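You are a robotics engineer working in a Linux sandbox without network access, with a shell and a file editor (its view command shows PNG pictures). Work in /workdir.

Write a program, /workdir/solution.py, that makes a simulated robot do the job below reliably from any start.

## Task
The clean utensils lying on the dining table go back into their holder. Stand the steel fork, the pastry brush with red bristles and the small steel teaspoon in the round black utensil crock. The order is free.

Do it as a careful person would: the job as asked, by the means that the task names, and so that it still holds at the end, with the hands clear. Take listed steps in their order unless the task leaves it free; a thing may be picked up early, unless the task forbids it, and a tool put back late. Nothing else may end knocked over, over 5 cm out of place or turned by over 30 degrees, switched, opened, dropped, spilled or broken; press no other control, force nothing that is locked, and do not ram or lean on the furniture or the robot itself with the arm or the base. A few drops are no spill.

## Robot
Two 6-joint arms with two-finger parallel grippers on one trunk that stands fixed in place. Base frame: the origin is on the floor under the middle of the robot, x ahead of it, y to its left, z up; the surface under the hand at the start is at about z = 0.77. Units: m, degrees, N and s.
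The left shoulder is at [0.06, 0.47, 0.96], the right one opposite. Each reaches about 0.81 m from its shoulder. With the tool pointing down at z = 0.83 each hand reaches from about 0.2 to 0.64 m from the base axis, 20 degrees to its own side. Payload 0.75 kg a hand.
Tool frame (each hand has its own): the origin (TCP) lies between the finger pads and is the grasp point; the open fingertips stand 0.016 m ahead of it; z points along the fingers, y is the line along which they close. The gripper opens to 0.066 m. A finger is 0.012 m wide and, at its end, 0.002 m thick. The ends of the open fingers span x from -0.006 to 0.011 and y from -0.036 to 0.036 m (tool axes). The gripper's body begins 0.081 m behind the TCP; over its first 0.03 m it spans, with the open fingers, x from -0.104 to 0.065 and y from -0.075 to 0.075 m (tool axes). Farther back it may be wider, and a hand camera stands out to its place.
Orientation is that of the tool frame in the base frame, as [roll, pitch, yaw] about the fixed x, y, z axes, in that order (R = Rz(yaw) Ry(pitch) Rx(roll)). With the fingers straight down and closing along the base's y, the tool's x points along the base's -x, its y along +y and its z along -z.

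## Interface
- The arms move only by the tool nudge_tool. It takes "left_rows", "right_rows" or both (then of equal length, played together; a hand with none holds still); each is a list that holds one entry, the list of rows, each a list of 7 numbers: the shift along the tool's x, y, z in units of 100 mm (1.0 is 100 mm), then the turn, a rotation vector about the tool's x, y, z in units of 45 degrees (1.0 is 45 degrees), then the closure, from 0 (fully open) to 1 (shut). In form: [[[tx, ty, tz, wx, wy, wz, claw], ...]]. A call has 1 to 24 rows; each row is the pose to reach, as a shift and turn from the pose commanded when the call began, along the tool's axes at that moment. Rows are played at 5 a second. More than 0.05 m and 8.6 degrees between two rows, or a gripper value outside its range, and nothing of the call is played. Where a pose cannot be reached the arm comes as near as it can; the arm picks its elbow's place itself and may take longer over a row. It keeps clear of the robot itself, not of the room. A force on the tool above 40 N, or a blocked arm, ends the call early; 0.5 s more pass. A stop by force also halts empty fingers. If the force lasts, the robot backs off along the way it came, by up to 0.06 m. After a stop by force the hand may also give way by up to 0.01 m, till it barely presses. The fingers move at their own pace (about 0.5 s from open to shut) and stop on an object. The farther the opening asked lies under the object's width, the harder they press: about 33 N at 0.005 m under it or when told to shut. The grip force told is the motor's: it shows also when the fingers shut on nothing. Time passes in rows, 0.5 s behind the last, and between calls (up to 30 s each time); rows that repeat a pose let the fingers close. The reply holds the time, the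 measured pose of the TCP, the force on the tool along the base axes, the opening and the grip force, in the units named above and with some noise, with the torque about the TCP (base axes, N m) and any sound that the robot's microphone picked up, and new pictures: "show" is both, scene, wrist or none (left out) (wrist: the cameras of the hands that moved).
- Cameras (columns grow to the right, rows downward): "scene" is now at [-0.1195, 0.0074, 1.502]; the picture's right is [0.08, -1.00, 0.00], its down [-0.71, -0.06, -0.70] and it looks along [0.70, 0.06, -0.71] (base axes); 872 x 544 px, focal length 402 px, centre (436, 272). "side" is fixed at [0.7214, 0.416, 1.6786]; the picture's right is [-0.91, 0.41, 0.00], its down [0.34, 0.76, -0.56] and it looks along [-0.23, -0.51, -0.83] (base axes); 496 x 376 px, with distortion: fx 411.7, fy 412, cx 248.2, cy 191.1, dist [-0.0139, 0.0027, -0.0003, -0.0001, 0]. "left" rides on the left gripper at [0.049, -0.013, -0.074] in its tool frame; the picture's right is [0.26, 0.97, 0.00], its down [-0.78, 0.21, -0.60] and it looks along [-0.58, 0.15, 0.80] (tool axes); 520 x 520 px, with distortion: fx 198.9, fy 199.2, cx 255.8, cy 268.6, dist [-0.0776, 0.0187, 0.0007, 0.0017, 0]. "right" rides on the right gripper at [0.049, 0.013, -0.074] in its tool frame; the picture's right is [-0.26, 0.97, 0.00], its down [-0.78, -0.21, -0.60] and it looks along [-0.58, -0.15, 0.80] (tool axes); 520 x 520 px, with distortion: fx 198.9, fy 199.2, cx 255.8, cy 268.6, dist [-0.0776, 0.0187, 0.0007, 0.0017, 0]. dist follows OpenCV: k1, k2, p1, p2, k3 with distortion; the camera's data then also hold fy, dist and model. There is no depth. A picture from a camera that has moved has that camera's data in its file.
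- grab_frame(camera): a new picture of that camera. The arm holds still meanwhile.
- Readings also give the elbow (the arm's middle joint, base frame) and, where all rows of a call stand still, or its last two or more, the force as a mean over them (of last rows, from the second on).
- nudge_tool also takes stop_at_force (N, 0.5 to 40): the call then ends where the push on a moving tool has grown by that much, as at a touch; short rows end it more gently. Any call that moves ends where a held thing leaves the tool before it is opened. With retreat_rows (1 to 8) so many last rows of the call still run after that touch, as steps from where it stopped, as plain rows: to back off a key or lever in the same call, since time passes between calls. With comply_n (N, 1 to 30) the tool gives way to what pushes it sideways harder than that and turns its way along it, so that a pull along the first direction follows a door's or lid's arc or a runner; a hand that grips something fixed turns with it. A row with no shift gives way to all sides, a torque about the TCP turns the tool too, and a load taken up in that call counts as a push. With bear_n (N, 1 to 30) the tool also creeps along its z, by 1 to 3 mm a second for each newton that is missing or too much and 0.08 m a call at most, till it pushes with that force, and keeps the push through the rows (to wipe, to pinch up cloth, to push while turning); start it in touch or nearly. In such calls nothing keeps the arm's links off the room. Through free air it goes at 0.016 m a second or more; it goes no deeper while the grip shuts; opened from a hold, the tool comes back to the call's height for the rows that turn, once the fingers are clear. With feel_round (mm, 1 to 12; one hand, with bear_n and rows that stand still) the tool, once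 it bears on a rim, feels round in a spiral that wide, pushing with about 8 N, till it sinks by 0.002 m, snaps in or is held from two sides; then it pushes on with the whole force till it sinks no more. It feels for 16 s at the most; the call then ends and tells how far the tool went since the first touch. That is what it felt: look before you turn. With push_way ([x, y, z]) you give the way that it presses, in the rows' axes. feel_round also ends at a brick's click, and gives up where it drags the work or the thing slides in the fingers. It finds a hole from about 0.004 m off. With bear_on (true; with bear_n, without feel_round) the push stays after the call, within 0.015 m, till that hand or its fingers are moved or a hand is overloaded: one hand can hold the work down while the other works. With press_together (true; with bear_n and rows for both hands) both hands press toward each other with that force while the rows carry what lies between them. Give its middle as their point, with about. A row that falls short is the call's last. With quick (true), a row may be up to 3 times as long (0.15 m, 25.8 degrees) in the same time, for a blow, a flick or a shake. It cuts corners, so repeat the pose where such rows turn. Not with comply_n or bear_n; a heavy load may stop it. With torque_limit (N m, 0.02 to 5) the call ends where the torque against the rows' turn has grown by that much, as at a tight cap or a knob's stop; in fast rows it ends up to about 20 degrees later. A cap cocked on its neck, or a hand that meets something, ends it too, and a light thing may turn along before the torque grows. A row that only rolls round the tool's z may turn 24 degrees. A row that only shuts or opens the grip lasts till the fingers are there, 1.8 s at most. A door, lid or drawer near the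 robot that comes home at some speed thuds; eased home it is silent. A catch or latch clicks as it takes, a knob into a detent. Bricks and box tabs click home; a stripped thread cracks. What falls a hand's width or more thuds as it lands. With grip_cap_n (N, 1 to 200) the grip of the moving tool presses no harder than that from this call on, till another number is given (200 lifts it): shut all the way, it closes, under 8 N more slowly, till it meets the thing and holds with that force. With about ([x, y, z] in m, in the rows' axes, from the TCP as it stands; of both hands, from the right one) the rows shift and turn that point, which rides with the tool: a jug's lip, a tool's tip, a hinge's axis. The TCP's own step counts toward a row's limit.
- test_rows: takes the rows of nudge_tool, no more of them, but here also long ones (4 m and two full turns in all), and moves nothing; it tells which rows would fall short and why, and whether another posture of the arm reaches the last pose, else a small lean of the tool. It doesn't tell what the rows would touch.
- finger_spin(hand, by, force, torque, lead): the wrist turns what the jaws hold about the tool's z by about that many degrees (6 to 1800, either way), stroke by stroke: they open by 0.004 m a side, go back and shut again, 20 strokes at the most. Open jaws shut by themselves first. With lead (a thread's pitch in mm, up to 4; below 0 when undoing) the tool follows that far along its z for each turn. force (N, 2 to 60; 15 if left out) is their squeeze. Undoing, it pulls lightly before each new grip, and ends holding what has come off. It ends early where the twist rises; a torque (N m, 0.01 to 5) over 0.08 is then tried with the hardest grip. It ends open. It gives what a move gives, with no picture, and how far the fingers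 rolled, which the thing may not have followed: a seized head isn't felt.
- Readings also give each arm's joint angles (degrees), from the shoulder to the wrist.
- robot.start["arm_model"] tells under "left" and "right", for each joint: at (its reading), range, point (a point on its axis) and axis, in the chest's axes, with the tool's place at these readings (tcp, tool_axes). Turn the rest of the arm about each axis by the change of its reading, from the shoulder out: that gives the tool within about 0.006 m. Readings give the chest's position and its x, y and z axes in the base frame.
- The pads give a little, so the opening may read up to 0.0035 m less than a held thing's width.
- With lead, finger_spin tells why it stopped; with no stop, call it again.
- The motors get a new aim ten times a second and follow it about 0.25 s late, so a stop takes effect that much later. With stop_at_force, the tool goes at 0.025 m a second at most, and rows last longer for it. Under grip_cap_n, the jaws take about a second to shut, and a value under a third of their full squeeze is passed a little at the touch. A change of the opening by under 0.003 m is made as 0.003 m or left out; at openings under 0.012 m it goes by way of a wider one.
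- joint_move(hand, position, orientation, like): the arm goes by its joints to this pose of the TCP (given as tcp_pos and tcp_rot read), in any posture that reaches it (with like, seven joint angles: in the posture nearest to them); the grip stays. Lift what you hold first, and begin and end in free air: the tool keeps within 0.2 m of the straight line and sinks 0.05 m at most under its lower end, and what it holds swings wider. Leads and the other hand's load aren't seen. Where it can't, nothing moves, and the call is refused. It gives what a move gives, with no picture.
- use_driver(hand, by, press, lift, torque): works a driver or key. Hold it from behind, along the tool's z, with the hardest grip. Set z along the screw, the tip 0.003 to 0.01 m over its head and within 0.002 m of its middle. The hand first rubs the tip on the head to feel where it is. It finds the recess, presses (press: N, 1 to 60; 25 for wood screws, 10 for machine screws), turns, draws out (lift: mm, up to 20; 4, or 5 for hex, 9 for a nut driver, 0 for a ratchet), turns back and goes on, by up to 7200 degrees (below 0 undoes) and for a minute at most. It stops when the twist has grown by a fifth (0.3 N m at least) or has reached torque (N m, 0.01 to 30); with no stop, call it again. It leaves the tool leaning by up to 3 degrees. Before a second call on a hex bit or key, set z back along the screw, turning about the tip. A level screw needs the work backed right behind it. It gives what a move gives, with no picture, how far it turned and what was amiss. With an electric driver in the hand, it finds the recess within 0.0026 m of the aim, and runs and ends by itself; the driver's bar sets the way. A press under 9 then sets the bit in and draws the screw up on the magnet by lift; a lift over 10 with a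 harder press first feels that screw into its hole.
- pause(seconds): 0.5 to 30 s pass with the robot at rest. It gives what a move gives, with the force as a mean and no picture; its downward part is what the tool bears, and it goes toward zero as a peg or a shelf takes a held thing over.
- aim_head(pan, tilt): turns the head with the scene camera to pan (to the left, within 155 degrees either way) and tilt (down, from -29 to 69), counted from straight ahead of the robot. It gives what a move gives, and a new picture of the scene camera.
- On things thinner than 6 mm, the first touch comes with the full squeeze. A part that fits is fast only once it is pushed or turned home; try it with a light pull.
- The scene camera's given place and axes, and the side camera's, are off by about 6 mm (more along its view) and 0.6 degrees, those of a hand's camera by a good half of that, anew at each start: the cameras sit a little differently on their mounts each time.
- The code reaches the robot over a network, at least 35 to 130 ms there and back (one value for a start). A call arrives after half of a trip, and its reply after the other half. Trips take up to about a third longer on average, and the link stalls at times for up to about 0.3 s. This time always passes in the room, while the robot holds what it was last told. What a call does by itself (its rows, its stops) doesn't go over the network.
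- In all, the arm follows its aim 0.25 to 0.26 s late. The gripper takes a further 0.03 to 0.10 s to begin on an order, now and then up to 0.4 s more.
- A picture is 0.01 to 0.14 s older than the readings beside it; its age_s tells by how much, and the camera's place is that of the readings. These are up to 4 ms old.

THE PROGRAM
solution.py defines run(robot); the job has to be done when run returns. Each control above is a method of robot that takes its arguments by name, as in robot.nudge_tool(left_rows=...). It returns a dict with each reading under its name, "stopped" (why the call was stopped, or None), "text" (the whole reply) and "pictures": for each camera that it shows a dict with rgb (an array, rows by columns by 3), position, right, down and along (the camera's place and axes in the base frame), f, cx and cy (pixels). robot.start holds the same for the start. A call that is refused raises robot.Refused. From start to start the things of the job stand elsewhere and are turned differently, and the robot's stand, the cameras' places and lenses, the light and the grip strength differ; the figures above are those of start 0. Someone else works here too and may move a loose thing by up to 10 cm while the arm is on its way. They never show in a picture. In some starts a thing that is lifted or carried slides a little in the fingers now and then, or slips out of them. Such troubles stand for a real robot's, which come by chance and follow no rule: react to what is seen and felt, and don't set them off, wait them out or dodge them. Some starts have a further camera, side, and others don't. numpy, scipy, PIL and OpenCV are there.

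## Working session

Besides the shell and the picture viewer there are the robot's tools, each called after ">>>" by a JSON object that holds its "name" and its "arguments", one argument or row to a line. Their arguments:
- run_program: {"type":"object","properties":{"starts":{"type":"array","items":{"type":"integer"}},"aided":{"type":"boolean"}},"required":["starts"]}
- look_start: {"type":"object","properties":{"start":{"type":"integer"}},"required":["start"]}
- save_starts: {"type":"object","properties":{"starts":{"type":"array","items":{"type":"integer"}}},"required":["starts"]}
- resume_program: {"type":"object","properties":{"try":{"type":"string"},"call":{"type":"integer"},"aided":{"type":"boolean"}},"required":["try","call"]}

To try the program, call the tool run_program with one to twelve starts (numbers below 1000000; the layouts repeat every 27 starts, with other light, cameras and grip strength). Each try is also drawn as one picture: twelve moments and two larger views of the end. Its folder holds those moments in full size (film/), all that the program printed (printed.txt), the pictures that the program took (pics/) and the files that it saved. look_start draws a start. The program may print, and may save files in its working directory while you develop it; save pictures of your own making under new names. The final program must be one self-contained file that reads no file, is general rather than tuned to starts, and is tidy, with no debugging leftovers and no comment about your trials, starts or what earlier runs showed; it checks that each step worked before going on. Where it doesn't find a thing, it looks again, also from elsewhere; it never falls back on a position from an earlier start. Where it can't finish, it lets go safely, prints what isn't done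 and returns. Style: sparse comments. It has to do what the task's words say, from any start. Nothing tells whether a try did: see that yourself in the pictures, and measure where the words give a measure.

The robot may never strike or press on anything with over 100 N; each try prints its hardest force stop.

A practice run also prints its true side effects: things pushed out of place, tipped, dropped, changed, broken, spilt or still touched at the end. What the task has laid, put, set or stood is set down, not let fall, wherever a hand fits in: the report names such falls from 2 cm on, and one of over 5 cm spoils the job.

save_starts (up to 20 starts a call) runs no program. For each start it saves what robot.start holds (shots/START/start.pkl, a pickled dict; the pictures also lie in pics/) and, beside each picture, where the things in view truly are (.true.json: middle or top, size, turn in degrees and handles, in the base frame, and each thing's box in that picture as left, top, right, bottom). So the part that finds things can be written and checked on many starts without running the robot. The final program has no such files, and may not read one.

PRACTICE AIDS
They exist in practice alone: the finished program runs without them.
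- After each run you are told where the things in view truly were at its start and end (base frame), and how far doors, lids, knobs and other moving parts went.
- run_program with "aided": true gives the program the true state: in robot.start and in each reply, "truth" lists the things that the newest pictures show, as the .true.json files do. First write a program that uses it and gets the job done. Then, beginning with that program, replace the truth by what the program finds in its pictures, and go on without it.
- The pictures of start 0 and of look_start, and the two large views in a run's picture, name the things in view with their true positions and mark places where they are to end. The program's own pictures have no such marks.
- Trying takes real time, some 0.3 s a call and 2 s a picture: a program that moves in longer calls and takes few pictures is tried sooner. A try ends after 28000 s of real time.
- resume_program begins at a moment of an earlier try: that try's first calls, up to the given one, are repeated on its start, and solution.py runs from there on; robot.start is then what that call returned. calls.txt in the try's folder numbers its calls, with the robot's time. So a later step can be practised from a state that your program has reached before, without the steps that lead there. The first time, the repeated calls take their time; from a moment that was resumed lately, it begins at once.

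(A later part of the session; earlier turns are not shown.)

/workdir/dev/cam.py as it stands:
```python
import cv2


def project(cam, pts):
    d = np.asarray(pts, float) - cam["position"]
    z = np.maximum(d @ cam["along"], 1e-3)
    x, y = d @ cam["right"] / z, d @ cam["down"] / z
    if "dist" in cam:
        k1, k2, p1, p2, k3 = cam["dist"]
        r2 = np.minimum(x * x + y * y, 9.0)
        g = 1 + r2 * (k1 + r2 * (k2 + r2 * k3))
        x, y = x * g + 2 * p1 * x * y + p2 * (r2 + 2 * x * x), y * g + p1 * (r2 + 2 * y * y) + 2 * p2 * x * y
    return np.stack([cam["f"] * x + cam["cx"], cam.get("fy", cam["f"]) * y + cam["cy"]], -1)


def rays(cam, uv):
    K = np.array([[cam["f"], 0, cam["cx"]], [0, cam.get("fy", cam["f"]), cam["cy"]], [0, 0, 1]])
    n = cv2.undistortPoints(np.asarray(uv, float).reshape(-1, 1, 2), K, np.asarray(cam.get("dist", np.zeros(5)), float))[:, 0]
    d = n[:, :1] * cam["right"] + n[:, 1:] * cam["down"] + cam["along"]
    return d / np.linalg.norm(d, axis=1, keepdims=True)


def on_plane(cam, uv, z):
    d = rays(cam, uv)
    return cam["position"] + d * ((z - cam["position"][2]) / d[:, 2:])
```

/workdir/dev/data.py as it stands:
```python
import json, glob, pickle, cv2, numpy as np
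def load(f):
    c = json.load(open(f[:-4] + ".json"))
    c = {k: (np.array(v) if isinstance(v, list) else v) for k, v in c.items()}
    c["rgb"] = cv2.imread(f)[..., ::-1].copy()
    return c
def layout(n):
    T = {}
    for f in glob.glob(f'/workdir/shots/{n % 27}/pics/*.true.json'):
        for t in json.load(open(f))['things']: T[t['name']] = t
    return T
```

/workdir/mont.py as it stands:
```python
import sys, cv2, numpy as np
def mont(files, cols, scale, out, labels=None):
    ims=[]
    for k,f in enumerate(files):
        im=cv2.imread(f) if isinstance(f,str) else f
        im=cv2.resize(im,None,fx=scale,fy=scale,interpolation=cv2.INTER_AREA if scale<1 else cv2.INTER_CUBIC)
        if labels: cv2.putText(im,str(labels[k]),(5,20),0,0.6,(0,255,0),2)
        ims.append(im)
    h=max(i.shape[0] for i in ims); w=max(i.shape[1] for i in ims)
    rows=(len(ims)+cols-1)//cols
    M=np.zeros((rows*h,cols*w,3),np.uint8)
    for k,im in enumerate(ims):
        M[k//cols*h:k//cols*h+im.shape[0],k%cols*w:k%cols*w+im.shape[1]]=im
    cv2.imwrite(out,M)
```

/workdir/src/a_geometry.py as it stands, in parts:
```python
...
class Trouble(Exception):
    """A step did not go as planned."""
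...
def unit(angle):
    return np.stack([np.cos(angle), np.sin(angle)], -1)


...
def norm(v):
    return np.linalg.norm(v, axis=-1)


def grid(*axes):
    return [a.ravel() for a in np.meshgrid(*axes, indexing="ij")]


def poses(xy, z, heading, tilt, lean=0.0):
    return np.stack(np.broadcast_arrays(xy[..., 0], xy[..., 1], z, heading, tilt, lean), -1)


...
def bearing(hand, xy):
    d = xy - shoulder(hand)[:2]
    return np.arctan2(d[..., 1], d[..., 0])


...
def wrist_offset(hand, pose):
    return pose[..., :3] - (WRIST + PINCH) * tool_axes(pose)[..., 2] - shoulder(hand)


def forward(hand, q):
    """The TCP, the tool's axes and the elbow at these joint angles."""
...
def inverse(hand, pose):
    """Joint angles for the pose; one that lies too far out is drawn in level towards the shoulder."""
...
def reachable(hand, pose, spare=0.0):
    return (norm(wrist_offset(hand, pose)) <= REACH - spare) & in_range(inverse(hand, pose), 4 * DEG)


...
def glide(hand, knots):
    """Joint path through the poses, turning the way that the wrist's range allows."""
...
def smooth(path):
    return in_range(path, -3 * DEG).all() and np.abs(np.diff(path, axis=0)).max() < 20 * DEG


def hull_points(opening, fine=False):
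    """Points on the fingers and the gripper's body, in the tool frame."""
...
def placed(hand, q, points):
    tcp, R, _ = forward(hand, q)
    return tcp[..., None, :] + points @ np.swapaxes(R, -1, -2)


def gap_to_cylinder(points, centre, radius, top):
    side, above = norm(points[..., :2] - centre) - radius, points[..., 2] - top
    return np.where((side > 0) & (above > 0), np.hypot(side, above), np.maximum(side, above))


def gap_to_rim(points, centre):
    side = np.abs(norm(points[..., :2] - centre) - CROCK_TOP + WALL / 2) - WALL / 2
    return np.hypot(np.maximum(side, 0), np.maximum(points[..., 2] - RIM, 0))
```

```bash
cd /workdir; cat > src/c_plan.py <<'EOF'


class Room:
    """What is known of the table and the things on it."""

    def __init__(self, outline, crock, bottle):
        self.outline, self.crock, self.bottle = outline, crock, bottle
        self.lying = {}
        self.filled = False

    def inside(self, xy):
        """Distance from the table's edge."""
        edge = np.roll(self.outline, -1, 0) - self.outline
        normal = np.column_stack([-edge[:, 1], edge[:, 0]]) / norm(edge)[:, None]
        return (xy @ normal.T - np.sum(normal * self.outline, 1)).min(-1)

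    def gap_to_tall(self, points, crock=True):
        gap = np.ones(points.shape[:-1])
        if crock:
            gap = gap_to_cylinder(points, self.crock, CROCK_TOP + 0.008 * self.filled, RIM + 0.04 * self.filled)
        if self.bottle is not None:
            gap = np.minimum(gap, gap_to_cylinder(points, self.bottle, BOTTLE_RADIUS, BOTTLE_TOP))
        return gap

    def gap_to_lying(self, xy, but):
        gap = np.ones(xy.shape[:-1])
        for name, thing in self.lying.items():
            if name != but:
                half, d = KINDS[name].length / 2, xy - thing.middle
                along = np.clip(d @ unit(thing.yaw), -half, half)
                width = np.where(along > half - 0.07, KINDS[name].width, 0.016)
                gap = np.minimum(gap, norm(d - along[..., None] * unit(thing.yaw)) - width / 2)
        return gap

    def clearance(self, hand, q, opening, load=None):
        """Least distance of gripper, forearm and load from the tall things, and of the gripper's body from the table."""
        local = hull_points(opening)
        points = placed(hand, q, local)
        tcp, R, elbow = forward(hand, q)
        share = np.linspace(0, 1, 7)[:, None]
        forearm = share * elbow[..., None, :] + (1 - share) * (tcp - WRIST * R[..., 2])[..., None, :]
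        gaps = [self.gap_to_tall(points), self.gap_to_tall(forearm) - 0.035, points[..., local[:, 2] < -0.06, 2] - TABLE]
        if load is not None:
            gaps.append(self.gap_to_tall(placed(hand, q, load)) - 0.012)
        return np.min([g.min(-1) for g in gaps], 0)

    def finger_room(self, pose, name):
        across = unit(pose[..., 3] + np.pi / 2)[..., None, :] * np.array([-1, 1])[:, None] * (GRASP_OPENING / 2 + 0.006)
        return self.gap_to_lying(pose[..., None, :2] + across, name).min(-1)


def squeeze(value, easy, tight):
    """Cost that rises from 0 at the easy value to 1 at the tight one."""
    return np.maximum((value - easy) / (tight - easy), 0) ** 2


def table_poses(xy, heading, tilt, lean=0.0):
    """Poses in which the fingertips' lowest corners touch the table at xy."""
    ahead = 0.003 * np.clip(tilt / (20 * DEG), -1, 1)
    z = TABLE + 0.002 * np.cos(tilt) + 0.006 * np.abs(np.sin(tilt))
    return poses(xy + ahead[..., None] * unit(heading), z, heading, tilt, lean)


def strain(hand, pose):
    """How awkward a pose on the table is for the arm."""
    q = inverse(hand, pose)
    cost = squeeze(norm(wrist_offset(hand, pose)), 0.555, REACH) + ((pose[..., 4] + 5 * DEG) / (45 * DEG)) ** 2
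    cost = cost + 0.5 * (q[..., 5] / np.pi) ** 2 + squeeze(q[..., 4], 45 * DEG, 20 * DEG)
    return np.where(reachable(hand, pose, 0.003) & (np.abs(q[..., 5]) < 155 * DEG), cost, np.inf)


Grasp = namedtuple("Grasp", "cost hand pose inset ahead")


def grasps(room, hand, name, thing, at_end):
    """Grasps on the handle, best first; ahead is 1 if the head then points along the hand's heading, else -1."""
    kind = KINDS[name]
    insets = [kind.inset] if at_end else kind.balance * np.array([0.4, 0.7, 1.0, 1.2])
    skews = np.arange(-20, 21, 10) if at_end else np.arange(-60, 61, 10)
    inset, ahead, skew, tilt = grid(insets, [1, -1], skews * DEG, np.arange(-35, 41, 5) * DEG)
    xy = thing.middle + (inset - kind.length / 2)[:, None] * unit(thing.yaw)
    pose = table_poses(xy, thing.yaw + skew + np.pi * (ahead < 0), tilt)
    cost = strain(hand, pose) + (skew / ((15 if at_end else 25) * DEG)) ** 2
    cost += 0 if at_end else 3 * (inset / kind.balance - 1) ** 2
    keep = np.flatnonzero(np.isfinite(cost))
    inset, ahead, pose, cost = inset[keep], ahead[keep], pose[keep], cost[keep]
    gap = room.clearance(hand, inverse(hand, pose), GRASP_OPENING)
    span = (np.linspace(0, kind.length, 8) - inset[:, None]) * ahead[:, None]
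    aligned = pose[:, None, :2] + span[..., None] * unit(pose[:, 3])[:, None]
    swept = room.gap_to_tall(np.insert(aligned, 2, TABLE, -1)).min(-1)
    cost += 2 * squeeze(gap, 0.04, 0.015) + squeeze(room.finger_room(pose, name), 0.012, 0.0) + squeeze(swept, 0.025, 0.005)
    return [Grasp(cost[k], hand, pose[k], inset[k], ahead[k]) for k in np.argsort(cost) if gap[k] > 0.01]


def hoist(room, name, grasp, tilt):
    """Poses that raise the handle's end until the utensil hangs over a free spot, with the hand at this tilt."""
    hand, start, drop = grasp.hand, grasp.pose, KINDS[name].length - grasp.inset
    head = start[:2] + drop * grasp.ahead * unit(start[3])
    spots = start[:2] + np.column_stack(grid(*[np.arange(-0.14, 0.141, 0.02)] * 2))
    trail = head + np.linspace(0, 1, 8)[:, None, None] * (spots - head)
    cost = norm(spots - (0.6 * start[:2] + 0.4 * head)) / 0.1 + squeeze(room.inside(spots), 0.10, 0.04)
    cost += squeeze(room.gap_to_lying(trail, name).min(0), 0.035, 0.015)
    cost += squeeze(room.gap_to_tall(np.insert(trail, 2, TABLE, -1)).min(0), 0.05, 0.03)
    hanging = poses(spots, TABLE + drop + 0.025, bearing(hand, spots), tilt)
    gap = room.clearance(hand, inverse(hand, hanging), 0.012)
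    cost = np.where(reachable(hand, hanging) & (gap > 0.02), cost + squeeze(gap, 0.05, 0.02), np.inf)
    for k in np.argsort(cost)[:25]:
        if np.isfinite(cost[k]):
            rise = np.array([0.3, 0.6, 0.85, 1.0])
            knots = poses(start[:2] + rise[:, None] ** 2 * (spots[k] - start[:2]), start[2] + rise * (hanging[k, 2] - start[2]),
                          start[3], start[4] * (1 - rise * (start[4] < 0)))
            knots = [*knots, hanging[k]]
            path = glide(hand, [start, *knots])
            if smooth(path) and room.clearance(hand, path, 0.012).min() > 0.01:
                return cost[k], knots
    return np.inf, None


def end_grasp(room, hand, name, thing):
    """The best grasp at the handle's end from which the utensil can be hoisted, or None."""
    tilt = release_pose(room, hand, name, KINDS[name].inset).hang
    best = None
    for grasp in grasps(room, hand, name, thing, True)[:6]:
        if best is None or grasp.cost < best.cost:
            cost = grasp.cost + 0.5 * hoist(room, name, grasp, tilt)[0]
            if cost < (best.cost if best else np.inf):
                best = grasp._replace(cost=cost)
    return best


Lying = namedtuple("Lying", "middle yaw score")


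def staging(room, name, grasp, taker):
    """Where a utensil held in this grasp is best laid for the taker: the cost and the hand's pose there."""
    kind = KINDS[name]
    x, y, yaw = grid(np.arange(0.34, 0.70, 0.02), np.arange(-0.40, 0.41, 0.02), np.arange(0, 360, 15) * DEG)
    xy = np.column_stack([x, y])
    pose = table_poses(xy, yaw + np.pi * (grasp.ahead < 0), np.full(len(x), grasp.pose[4]))
    cost = strain(grasp.hand, pose) + norm(xy - grasp.pose[:2]) / 0.4
    keep = np.isfinite(cost)
    xy, yaw, pose, cost = xy[keep], yaw[keep], pose[keep], cost[keep]
    body = xy[:, None] + (np.linspace(0, kind.length, 8) - grasp.inset)[:, None] * unit(yaw)[:, None]
    handle = body[:, 0] + kind.inset * unit(yaw)
    edge, others = room.inside(body).min(1), room.gap_to_lying(body, name).min(1)
    tall = room.gap_to_tall(np.insert(body, 2, TABLE, -1)).min(1)
    cost += squeeze(edge, 0.07, 0.035) + squeeze(others, 0.05, 0.028) + squeeze(tall, 0.07, 0.04)
    cost += np.min([strain(taker, table_poses(handle, yaw + flip, np.full(len(yaw), tilt * DEG)))
                    for flip in (0, np.pi) for tilt in (-30, -15, 0, 15, 25, 35)], 0)
    keep = np.flatnonzero(np.isfinite(cost) & (edge > 0.025) & (others > 0.022) & (tall > 0.025))
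    keep = keep[np.argsort(cost[keep])[:300]]
    gap = room.clearance(grasp.hand, inverse(grasp.hand, pose[keep]), GRASP_OPENING)
    cost[keep] += 2 * squeeze(gap, 0.04, 0.015)
    for k in keep[np.argsort(cost[keep])[:40]]:
        taken = end_grasp(room, taker, name, Lying(body[k].mean(0), yaw[k], 0))
        if taken and taken.cost < EASY_GRASP and cost[k] < 12:
            return cost[k], pose[k]
    return np.inf, None


EASY_GRASP = 4.0
Release = namedtuple("Release", "fall pose hang")


def release_pose(room, hand, name, inset, hang=None):
    """The pose in which the foot comes nearest to the crock's floor; at the tilt hang the utensil is plumb."""
    kind, heading = KINDS[name], bearing(hand, room.crock)
    drop = kind.length - inset
    shift, tilt, fall = grid([-0.02, -0.01, 0.0, 0.01], np.arange(5, 66, 2.5) * DEG, np.arange(0, 0.05, 0.002))
    plumb = np.minimum(tilt, 45 * DEG) if hang is None else hang
    foot = room.crock + (kind.lane[0] + shift)[:, None] * unit(heading) + kind.lane[1] * unit(heading + np.pi / 2)
    pose = poses(foot - (drop * np.sin(tilt - plumb))[:, None] * unit(heading), FLOOR + fall + drop * np.cos(tilt - plumb), heading, tilt)
    cost = fall + 0.3 * np.abs(shift) + 0.002 * tilt + 0.04 * np.abs(tilt - plumb)
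    keep = np.flatnonzero(reachable(hand, pose) & (np.abs(tilt - plumb) < 20 * DEG))
    local = hull_points(RELEASE_OPENING, True)
    local = local[(local[:, 0] > 0) & (local[:, 2] > -0.092)]
    for part in np.array_split(keep[np.argsort(cost[keep])], len(keep) // 100 + 1):
        clear = part[gap_to_rim(placed(hand, inverse(hand, pose[part]), local), room.crock).min(-1) > 0.006]
        if len(clear):
            k = clear[0]
            return Release(fall[k], pose[k], plumb[k] if hang is None else hang)
    return None


def entry_poses(hand, release, drop):
    """Poses that bring the foot from above the rim straight down, leaning the utensil where the reach is short."""
    heading, tilt = release.pose[3], release.pose[4] + np.arange(0, 40, 1.0) * DEG
    lean = tilt - release.hang
    foot = release.pose[:2] + drop * np.sin(lean[0]) * unit(heading)
    lowest = release.pose[2] - drop * np.cos(lean[0])
    knots = []
    for z in np.linspace(RIM + 0.025, lowest, 9):
        pose = poses(foot - (drop * np.sin(lean))[:, None] * unit(heading), z + drop * np.cos(lean), heading, tilt)
        knots.append(pose[np.argmax(reachable(hand, pose))])
    return knots


def route(room, hand, start, goal, opening, load=None):
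    """Poses that lead from start to goal with room to spare, keeping a load low and over the table."""
    local = np.vstack([hull_points(opening)[:24:6], *([] if load is None else [load])])
    best = np.inf, None
    ends = room.clearance(hand, inverse(hand, np.array([start, goal])), opening, load).min()
    for height, pull in itertools.product((0.0, 0.82, 0.85, 0.9, 0.96, 1.02, 1.08, 1.14, 1.2), (0.0, 0.08, 0.16)):
        vias = np.array([start, goal])
        vias[:, 2] = np.maximum(vias[:, 2], height)
        vias[:, :2] -= pull * unit(bearing(hand, vias[:, :2]))
        for knots in ([*vias, goal], [vias[0], goal], [vias[1], goal]):
            path = glide(hand, [start, *knots])
            if not smooth(path):
                continue
            points = placed(hand, path[::2], local)
            low = points[..., 2].min(-1) - TABLE
            cost = norm(np.diff(points[:, 0], axis=0)).sum() + 0.3 * squeeze(low, 0.035, 0.015).mean()
            if load is not None:
                cost += squeeze(room.inside(points[:, -4, :2]), 0.05, 0.0).mean()
            if cost < best[0]:
                gap = room.clearance(hand, path[::2], opening, load)
                cost += squeeze(gap, 0.05, 0.03).mean() + 0.3 * squeeze(gap.min(), min(0.045, ends), min(0.045, ends) - 0.01)
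                if gap.min() > min(0.012, ends - 0.004) and cost < best[0]:
                    best = cost, knots
    if best[1] is None:
        raise Trouble("no free way for the arm")
    return best[1]
EOF
cat > tmp/r2.py <<'EOF'
import sys; sys.path[:0]=['/workdir','/workdir/dev']
import numpy as np
from data import *
import cam as C; C.np=np
from mont import mont
ims=[];lab=[]
files=[f'runs/010_start{n}/pics/003_scene.png' for n in [1,2,3,4,5,6,7,8,10,11,12,13]]+[f'shots/{n}/pics/000_scene.png' for n in range(14,38)]
for f in files:
    c=load(f)
    X,Y=np.meshgrid(np.arange(1.0,0.2,-0.004),np.arange(0.7,-0.7,-0.004),indexing='ij')
    uv=C.project(c,np.stack([X,Y,0*X+0.772],-1)).astype(np.float32)
    im=cv2.remap(cv2.GaussianBlur(c['rgb'],(0,0),1),uv[...,0],uv[...,1],cv2.INTER_LINEAR).astype(float)
    red=(im[...,0]-2*im[...,1]+im[...,2])/(im.sum(-1)+15)
    ims.append(cv2.applyColorMap(np.clip(128+red*640,0,255).astype(np.uint8),cv2.COLORMAP_JET));lab.append(f.split('/')[1][-7:])
mont(ims,6,0.8,'tmp/m.png',lab)
EOF
python3 tmp/r2.py
```

```text
(no output)
```

View /workdir/tmp/m.png

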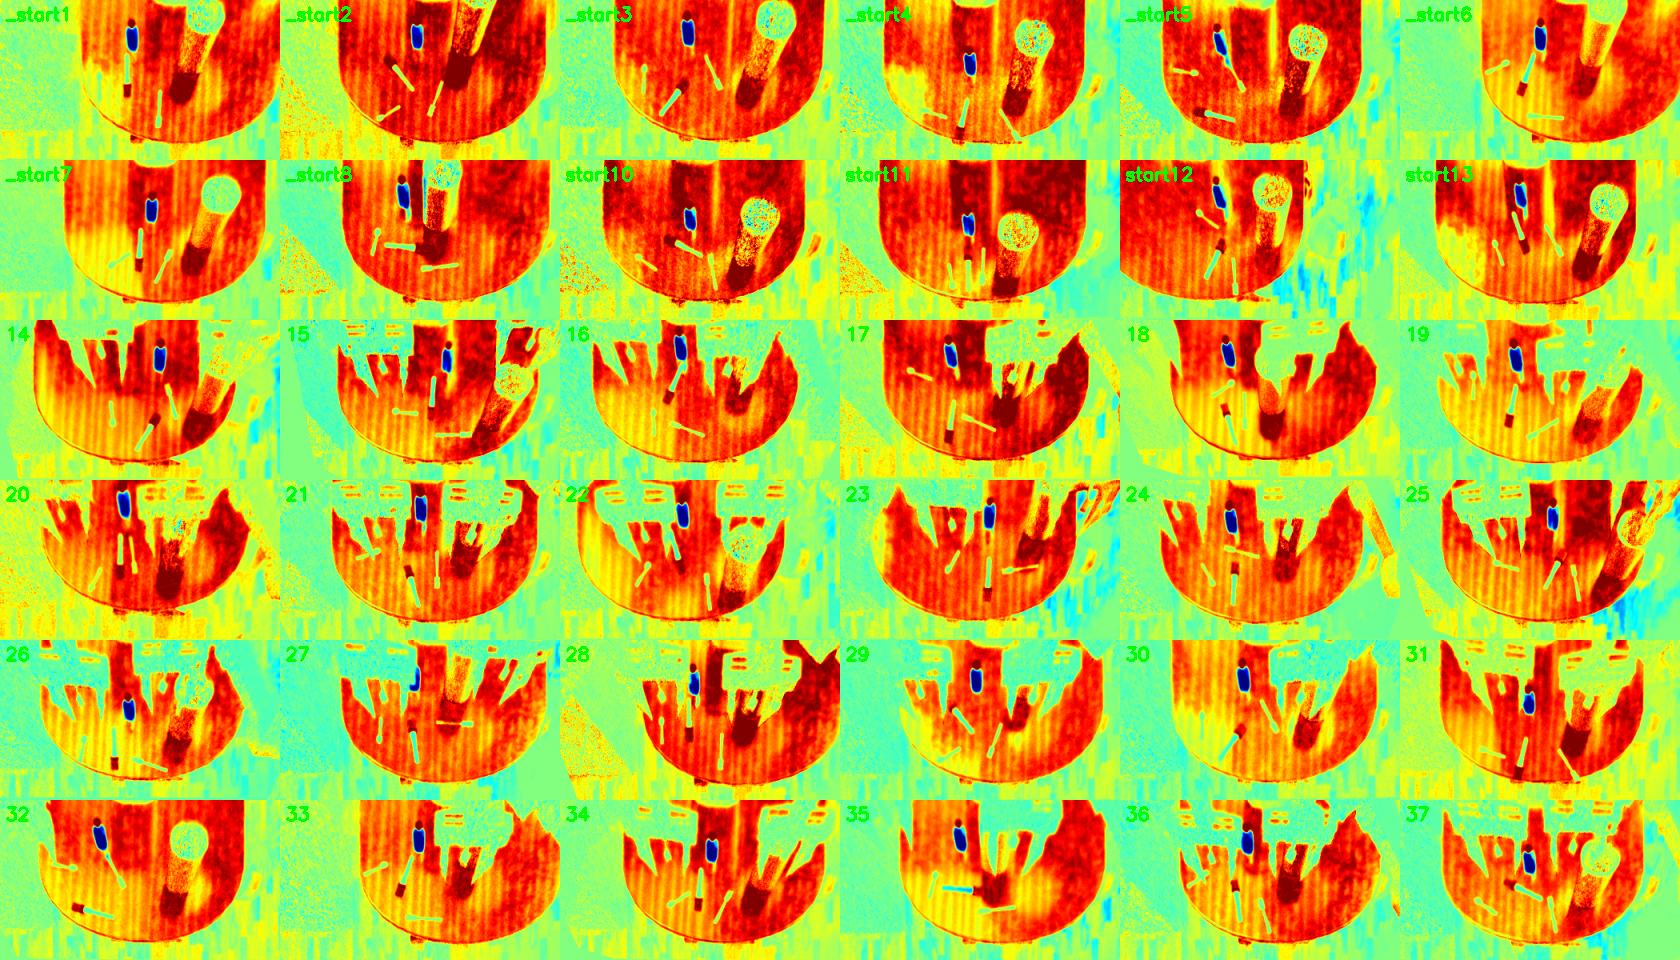

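```bash
cd /workdir; cat > src/b_vision.py <<'EOF'


def project(view, points):
    d = points - view["position"]
    depth = np.maximum(d @ view["along"], 1e-3)
    x, y = d @ view["right"] / depth, d @ view["down"] / depth
    k1, k2, p1, p2, k3 = view.get("dist", np.zeros(5))
    r2 = np.minimum(x * x + y * y, 5.0)
    gain = 1 + r2 * (k1 + r2 * (k2 + r2 * k3))
    x, y = x * gain + 2 * p1 * x * y + p2 * (r2 + 2 * x * x), y * gain + p1 * (r2 + 2 * y * y) + 2 * p2 * x * y
    return np.stack([view["f"] * x + view["cx"], view.get("fy", view["f"]) * y + view["cy"]], -1)


def sample(image, pixels):
    """The image at these pixels, NaN outside it."""
    flat = pixels.reshape(-1, pixels.shape[-2], 2).astype(np.float32)
    values = cv2.remap(image.astype(np.float32), flat, None, cv2.INTER_LINEAR, borderValue=(np.nan,) * 4)
    return values.reshape(pixels.shape[:-1] + image.shape[2:])


def plane(middle, half, step, z=TABLE):
    x, y = [m + np.arange(-h, h + step / 2, step) for m, h in zip(middle, half)]
    return np.stack(np.broadcast_arrays(x[:, None], y[None], z), -1)


def redness(rgb):
    return (rgb[..., 0] - 2 * rgb[..., 1] + rgb[..., 2]) / (rgb.sum(-1) + 15)


def largest_blob(mask, radius):
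    disc = cv2.getStructuringElement(cv2.MORPH_ELLIPSE, (2 * radius + 1,) * 2)
    labels, count = ndimage.label(cv2.morphologyEx(mask.astype(np.uint8), cv2.MORPH_OPEN, disc))
    return labels == 1 + np.argmax(np.bincount(labels.ravel())[1:]) if count else labels > 0


def find_table(view):
    """Outline of the red-brown table top, counter-clockwise."""
    points = plane((0.7, 0), (0.5, 0.9), 0.004)
    red = np.nan_to_num(sample(redness(cv2.GaussianBlur(view["rgb"].astype(np.float32), (0, 0), 3)), project(view, points)))
    level = (np.clip(red, 0, 0.1) * 2550).astype(np.uint8)
    top = largest_blob(cv2.threshold(level, 0, 1, cv2.THRESH_OTSU)[1], 10)
    if top.sum() < 10000:
        return None
    return cv2.approxPolyDP(cv2.convexHull(points[top][:, :2].astype(np.float32)), 0.003, True)[:, 0].astype(float)


def find_bottle(view, room):
    """Foot of the yellow bottle that stands among the utensils."""
    points = plane((0.7, 0), (0.45, 0.7), 0.003)
    rgb = np.nan_to_num(sample(cv2.GaussianBlur(view["rgb"].astype(np.float32), (0, 0), 1), project(view, points)))
    blob = largest_blob((redness(rgb) < -0.09) & (room.inside(points[..., :2]) > 0), 3)
    if blob.sum() < 60:
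        return None
    seen = points[blob][:, :2]
    away = seen.mean(0) - view["position"][:2]
    away /= norm(away)
    return seen.mean(0) + away * (np.percentile((seen - seen.mean(0)) @ away, 1) + 0.02)
EOF
cat > dev/lib.py <<'EOF'
import sys; sys.path[:0]=['/workdir','/workdir/dev']
from data import *
from mont import mont
for _f in ('a_geometry','b_vision','c_plan'):
    exec(compile(open(f'/workdir/src/{_f}.py').read(),_f,'exec'))
def scene_files():
    import re
    out=[(int(re.search(r'start(\d+)',f).group(1)),f) for f in sorted(glob.glob('/workdir/runs/010_start*/pics/003_scene.png'))]
    return out+[(n,f'/workdir/shots/{n}/pics/000_scene.png') for n in range(40)]
def draw(im,view,pts,col,closed=True):
    cv2.polylines(im,[np.round(project(view,pts)*8).astype(np.int32)],closed,col,1,cv2.LINE_AA,3)
def ring(c,r,z): return np.column_stack([c+r*unit(np.linspace(0,6.283,40)),np.full(40,z)])
EOF
cat > tmp/r3.py <<'EOF'
exec(open('/workdir/dev/lib.py').read())
ims=[];lab=[];W={}
for n,f in scene_files():
    c=load(f); o=find_table(c); room=Room(o,None,None); b=find_bottle(c,room)
    im=c['rgb'][...,::-1].copy(); draw(im,c,np.insert(o,2,TABLE,1),(0,255,0))
    if b is not None: draw(im,c,ring(b,0.025,TABLE),(255,255,0))
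    W.setdefault(n%27,(o,b)); print(n,None if b is None else b.round(3),end='; ')
    ims.append(im[60:440,200:700]);lab.append(n)
pickle.dump(W,open('/workdir/dev/rooms.pkl','wb'))
mont(ims[:24],6,0.6,'/workdir/tmp/m.png',lab)
EOF
python3 tmp/r3.py
```

```text
1 [0.774 0.039]; 10 [0.677 0.05 ]; 11 [0.656 0.056]; 12 [0.786 0.2  ]; 13 [0.792 0.096]; 2 [0.786 0.016]; 3 [0.802 0.059]; 4 [0.653 0.049]; 5 [0.751 0.195]; 6 [0.777 0.001]; 7 [ 0.72  -0.054]; 8 [0.787 0.081]; 0 [0.783 0.026]; 1 None; 2 [0.783 0.018]; 3 [0.801 0.059]; 4 [0.652 0.049]; 5 [0.752 0.193]; 6 [ 0.777 -0.001]; 7 None; 8 None; 9 [0.768 0.059]; 10 [0.677 0.052]; 11 [0.656 0.058]; 12 [0.776 0.199]; 13 None; 14 [ 0.774 -0.095]; 15 [ 0.77  -0.131]; 16 [0.827 0.096]; 17 [0.793 0.143]; 18 [0.795 0.151]; 19 [0.77  0.116]; 20 [0.842 0.077]; 21 [ 0.825 -0.003]; 22 [0.792 0.085]; 23 [ 0.786 -0.043]; 24 [0.764 0.141]; 25 [ 0.784 -0.062]; 26 None; 27 [0.771 0.021]; 28 [0.755 0.028]; 29 [0.768 0.02 ]; 30 [0.771 0.08 ]; 31 [0.657 0.055]; 32 [0.778 0.192]; 33 [0.768 0.007]; 34 [ 0.72  -0.056]; 35 [0.773 0.098]; 36 [0.756 0.059]; 37 [0.659 0.054]; 38 [0.63  0.058]; Traceback (most recent call last):
  File "/workdir/tmp/r3.py", line 4, in <module>
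    c=load(f); o=find_table(c); room=Room(o,None,None); b=find_bottle(c,room)
                                                          ~~~~~~~~~~~^^^^^^^^
  File "b_vision", line 51, in find_bottle
  File "c_plan", line 13, in inside
    axis = normalize_axis_tuple(axis, a.ndim, allow_duplicate=True)
    axis = tuple(normalize_axis_index(ax, ndim, argname) for ax in axis)
    axis = tuple(normalize_axis_index(ax, ndim, argname) for ax in axis)
                 ~~~~~~~~~~~~~~~~~~~~^^^^^^^^^^^^^^^^^^^
numpy.exceptions.AxisError: axis 0 is out of bounds for array of dimension 0
```

View /workdir/tmp/m.png

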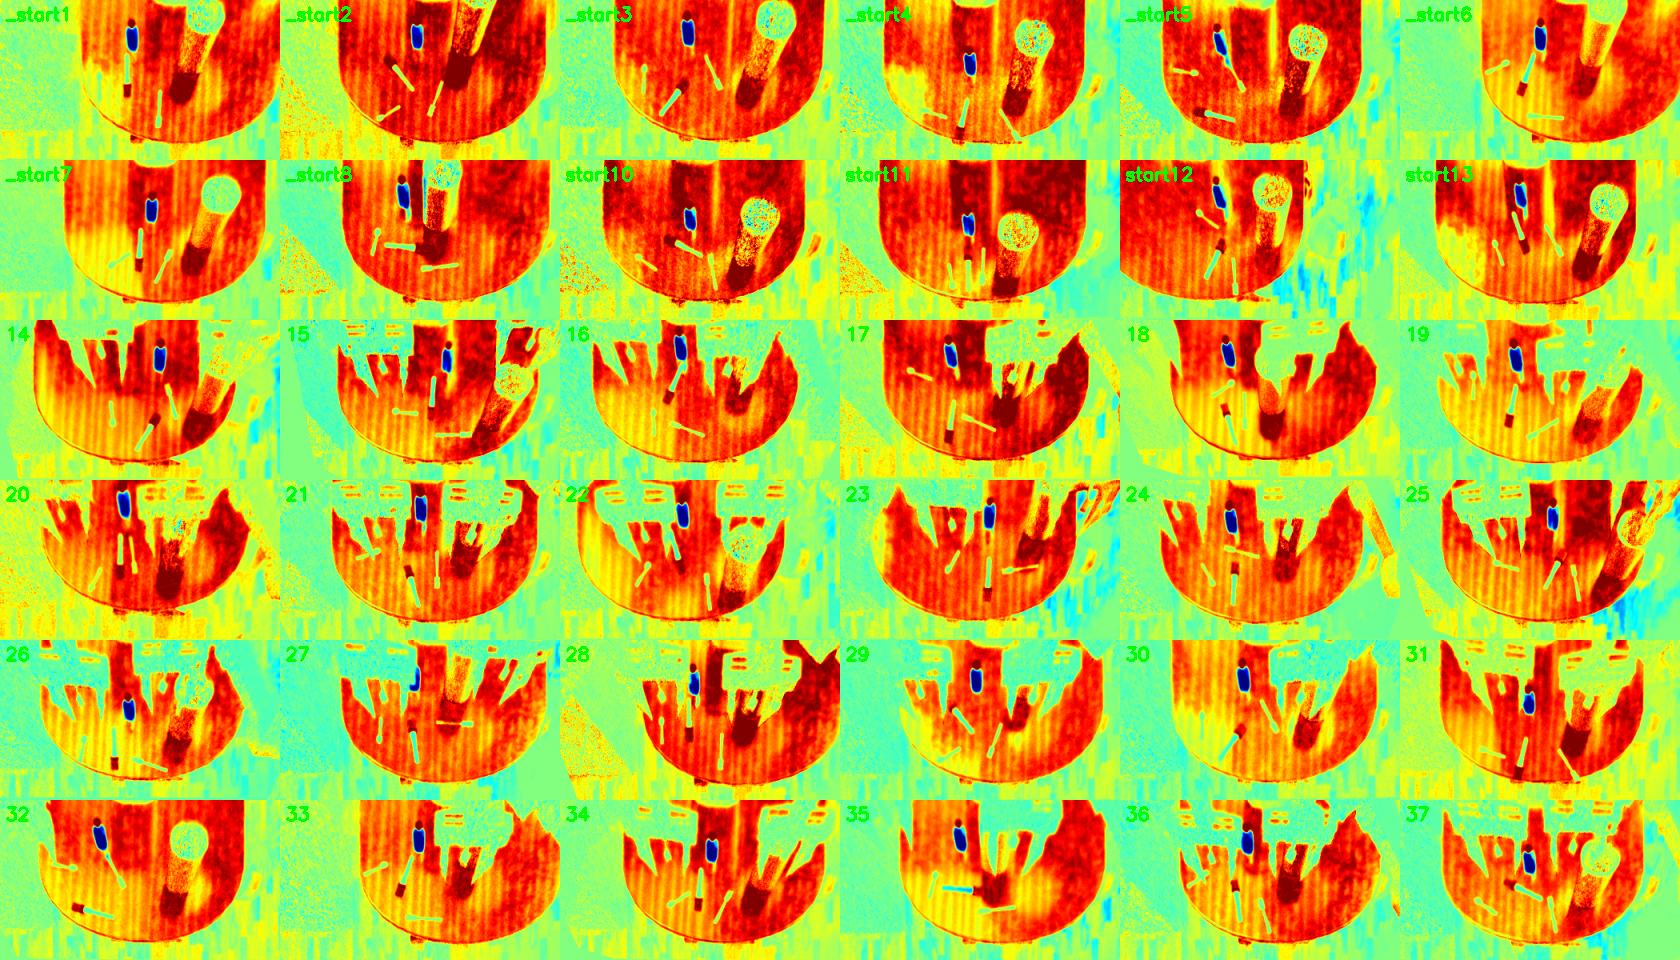

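```bash
cd /workdir; cat > tmp/r3.py <<'EOF'
exec(open('/workdir/dev/lib.py').read())
ims=[];lab=[];W={}
for n,f in scene_files():
    c=load(f); o=find_table(c)
    if o is None: continue
    if 'shots' in f:
        o=cv2.convexHull(np.vstack([o,[[1.2,o[:,1].min()],[1.2,o[:,1].max()]]]).astype(np.float32))[:,0].astype(float)
    room=Room(o,None,None); b=find_bottle(c,room)
    im=c['rgb'][...,::-1].copy(); draw(im,c,np.insert(o,2,TABLE,1),(0,255,0))
    if b is not None: draw(im,c,ring(b,0.025,TABLE),(255,255,0)); W.setdefault(n%27,(o,b))
    ims.append(im[60:420,180:740]);lab.append(n)
pickle.dump(W,open('/workdir/dev/rooms.pkl','wb')); print(sorted(W))
mont(ims[:12],4,0.75,'/workdir/tmp/m.png',lab)
EOF
python3 tmp/r3.py
```

```text
[0, 1, 2, 3, 4, 5, 6, 7, 8, 9, 10, 11, 12, 13, 14, 15, 16, 17, 18, 19, 20, 21, 22, 23, 24, 25, 26]
```

View /workdir/tmp/m.png

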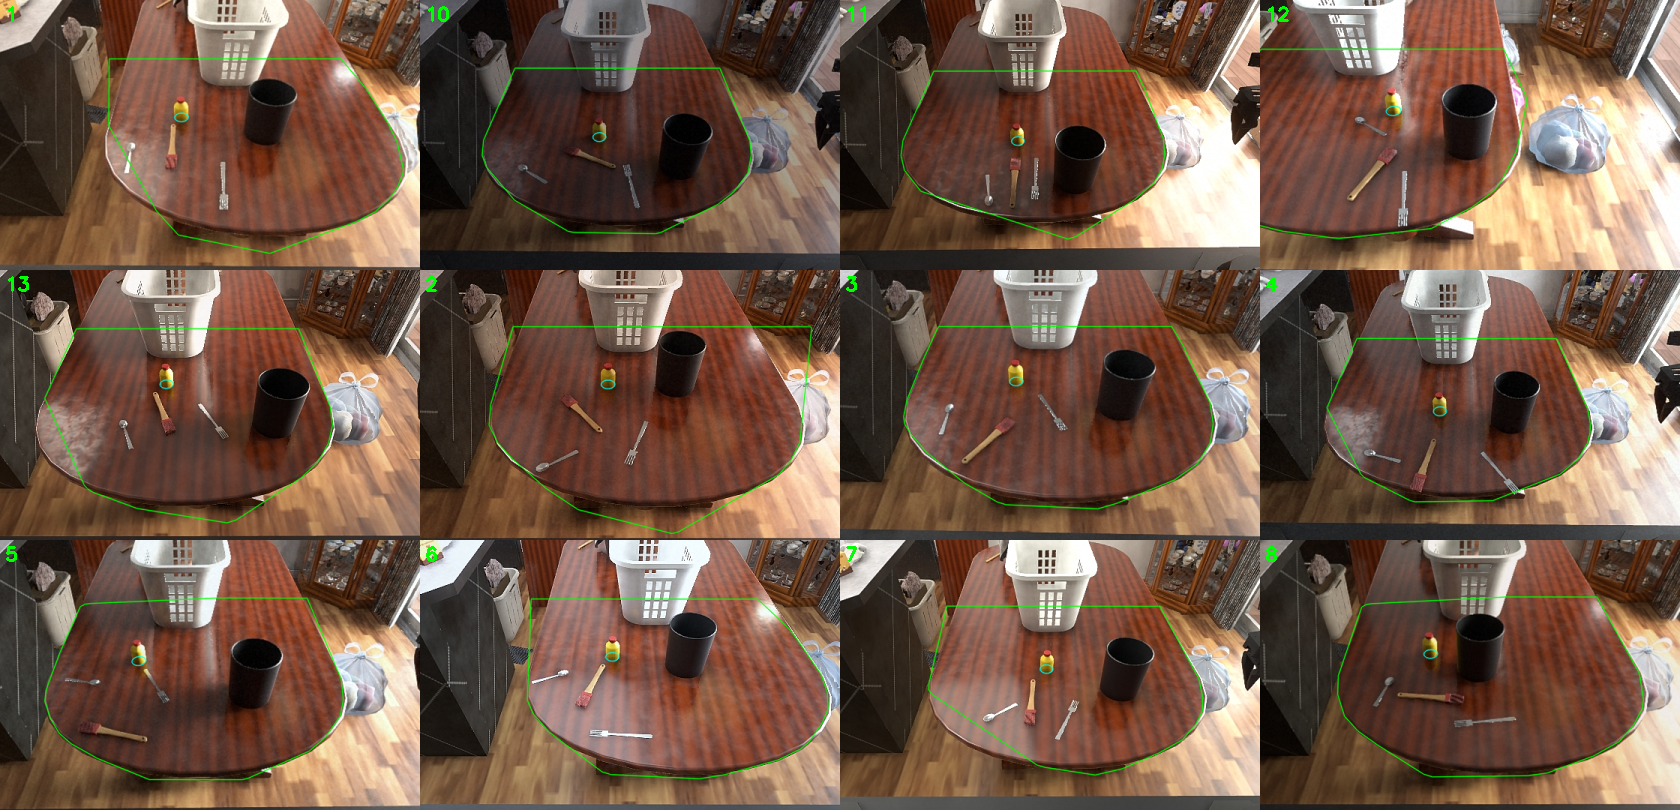

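```bash
cd /workdir; python3 - <<'EOF'
s=open('src/b_vision.py').read()
a=s.index('def find_table'); b=s.index('def find_bottle')
s=s[:a]+'''def table_outline(front, middle, half, depth):
    angle = np.linspace(90, 270, 31) * DEG
    x = np.concatenate([np.linspace(1.1, front + depth, 6)[:-1], front + depth * (1 + np.cos(angle)), np.linspace(front + depth, 1.1, 6)[1:]])
    return np.column_stack([x, middle + half * np.concatenate([np.ones(5), np.sin(angle), -np.ones(5)])])


def find_table(view):
    """Counter-clockwise outline of the red-brown table top with its rounded end."""
    red = np.clip(redness(cv2.GaussianBlur(view["rgb"].astype(np.float32), (0, 0), 2)), -0.02, 0.12)

    def contrast(shape, offsets):
        front, middle, half, depth = shape
        rings = np.array([table_outline(front - d, middle, half + d, depth + d) for d in (*-offsets, *offsets)])
        inner, outer = np.split(sample(red, project(view, np.insert(rings, 2, TABLE, -1))), 2)
        return np.nan_to_num(inner - outer).mean()

    shapes = itertools.product(np.arange(0.2, 0.42, 0.02), np.arange(-0.4, 0.41, 0.02), [0.5], [0.4])
    shape = max(shapes, key=lambda s: contrast(s, np.array([0.015, 0.04])))
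    fit = optimize.minimize(lambda s: -contrast(s, np.array([0.008, 0.016, 0.03])), shape, method="Nelder-Mead",
                            options={"initial_simplex": shape + 0.02 * np.eye(5, 4), "xatol": 1e-3})
    return table_outline(*fit.x)


'''+s[b:]
open('src/b_vision.py','w').write(s)
EOF
cat > tmp/r3.py <<'EOF'
exec(open('/workdir/dev/lib.py').read())
import time
ims=[];lab=[];W={}
for n,f in scene_files():
    c=load(f); t=time.time(); o=find_table(c)
    print(n, o[20].round(3), (o[0,1]-o[20,1]).round(3), (o[5,0]-o[20,0]).round(3), round(time.time()-t,2),end=' | ')
    room=Room(o,None,None); b=find_bottle(c,room)
    im=c['rgb'][...,::-1].copy(); draw(im,c,np.insert(o,2,TABLE,1),(0,255,0))
    if b is not None: draw(im,c,ring(b,0.025,TABLE),(255,255,0)); W.setdefault(n%27,(o,b))
    ims.append(im[60:420,180:740]);lab.append(n)
pickle.dump(W,open('/workdir/dev/rooms.pkl','wb')); print(sorted(W))
mont(ims[:12],4,0.75,'/workdir/tmp/m.png',lab)
EOF
python3 tmp/r3.py
```

```text
1 [ 0.284 -0.202] 0.51 0.374 0.14 | 10 [ 0.289 -0.018] 0.508 0.4 0.13 | 11 [ 0.287 -0.008] 0.52 0.413 0.14 | 12 [0.299 0.297] 0.519 0.402 0.12 | 13 [0.278 0.026] 0.506 0.402 0.12 | 2 [ 0.282 -0.106] 0.522 0.421 0.13 | 3 [ 0.294 -0.089] 0.526 0.421 0.12 | 4 [ 0.279 -0.016] 0.506 0.406 0.12 | 5 [ 0.28  -0.006] 0.5 0.386 0.13 | 6 [ 0.285 -0.213] 0.516 0.4 0.12 | 7 [ 0.282 -0.117] 0.508 0.405 0.12 | 8 [ 0.293 -0.124] 0.52 0.409 0.12 | 0 [ 0.295 -0.112] 0.511 0.398 0.12 | 1 [ 0.286 -0.195] 0.515 0.39 0.12 | 2 [ 0.282 -0.106] 0.517 0.397 0.13 | 3 [ 0.295 -0.086] 0.526 0.416 0.14 | 4 [ 0.282 -0.013] 0.506 0.394 0.13 | 5 [ 0.282 -0.007] 0.499 0.379 0.14 | 6 [ 0.285 -0.209] 0.516 0.393 0.12 | 7 [ 0.283 -0.116] 0.506 0.394 0.13 | 8 [ 0.295 -0.125] 0.518 0.405 0.13 | 9 [ 0.285 -0.101] 0.502 0.402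 0.12 | 10 [ 0.288 -0.016] 0.508 0.402 0.12 | 11 [ 0.287 -0.006] 0.522 0.435 0.13 | 12 [0.296 0.295] 0.51 0.351 0.13 | 13 [0.279 0.027] 0.506 0.396 0.11 | 14 [0.285 0.033] 0.504 0.375 0.13 | 15 [ 0.284 -0.083] 0.498 0.367 0.13 | 16 [0.286 0.029] 0.512 0.383 0.13 | 17 [ 0.293 -0.025] 0.513 0.398 0.12 | 18 [ 0.298 -0.059] 0.505 0.365 0.13 | 19 [0.282 0.002] 0.508 0.377 0.13 | 20 [ 0.342 -0.02 ] 0.513 0.389 0.13 | 21 [ 0.287 -0.07 ] 0.516 0.401 0.12 | 22 [0.293 0.099] 0.521 0.399 0.13 | 23 [0.297 0.033] 0.511 0.391 0.13 | 24 [ 0.281 -0.003] 0.506 0.387 0.14 | 25 [ 0.287 -0.015] 0.51 0.394 0.13 | 26 [ 0.295 -0.005] 0.507 0.387 0.13 | 27 [ 0.284 -0.114] 0.512 0.401 0.12 | 28 [ 0.272 -0.21 ] 0.502 0.378 0.13 | 29 [ 0.282 -0.099] 0.512 0.386 0.13 | 30 [ 0.285 -0.066] 0.512 0.401 0.12 | 31 [ 0.28  -0.005] 0.512 0.404 0.12 | 32 [ 0.286 -0.007] 0.513 0.389 0.13 | 33 [ 0.283 -0.196] 0.495 0.327 0.15 | 34 [ 0.28  -0.117] 0.508 0.403 0.12 | 35 [ 0.279 -0.105] 0.515 0.403 0.12 | 36 [ 0.28  -0.091] 0.5 0.382 0.13 | 37 [ 0.278 -0.01 ] 0.504 0.393 0.13 | 38 [ 0.276 -0.003] 0.51 0.401 0.12 | 39 [0.295 0.296] 0.524 0.401 0.13 | [0, 1, 2, 3, 4, 5, 6, 7, 8, 9, 10, 11, 12, 13, 14, 15, 16, 17, 18, 19, 20, 21, 22, 23, 24, 25, 26]
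```

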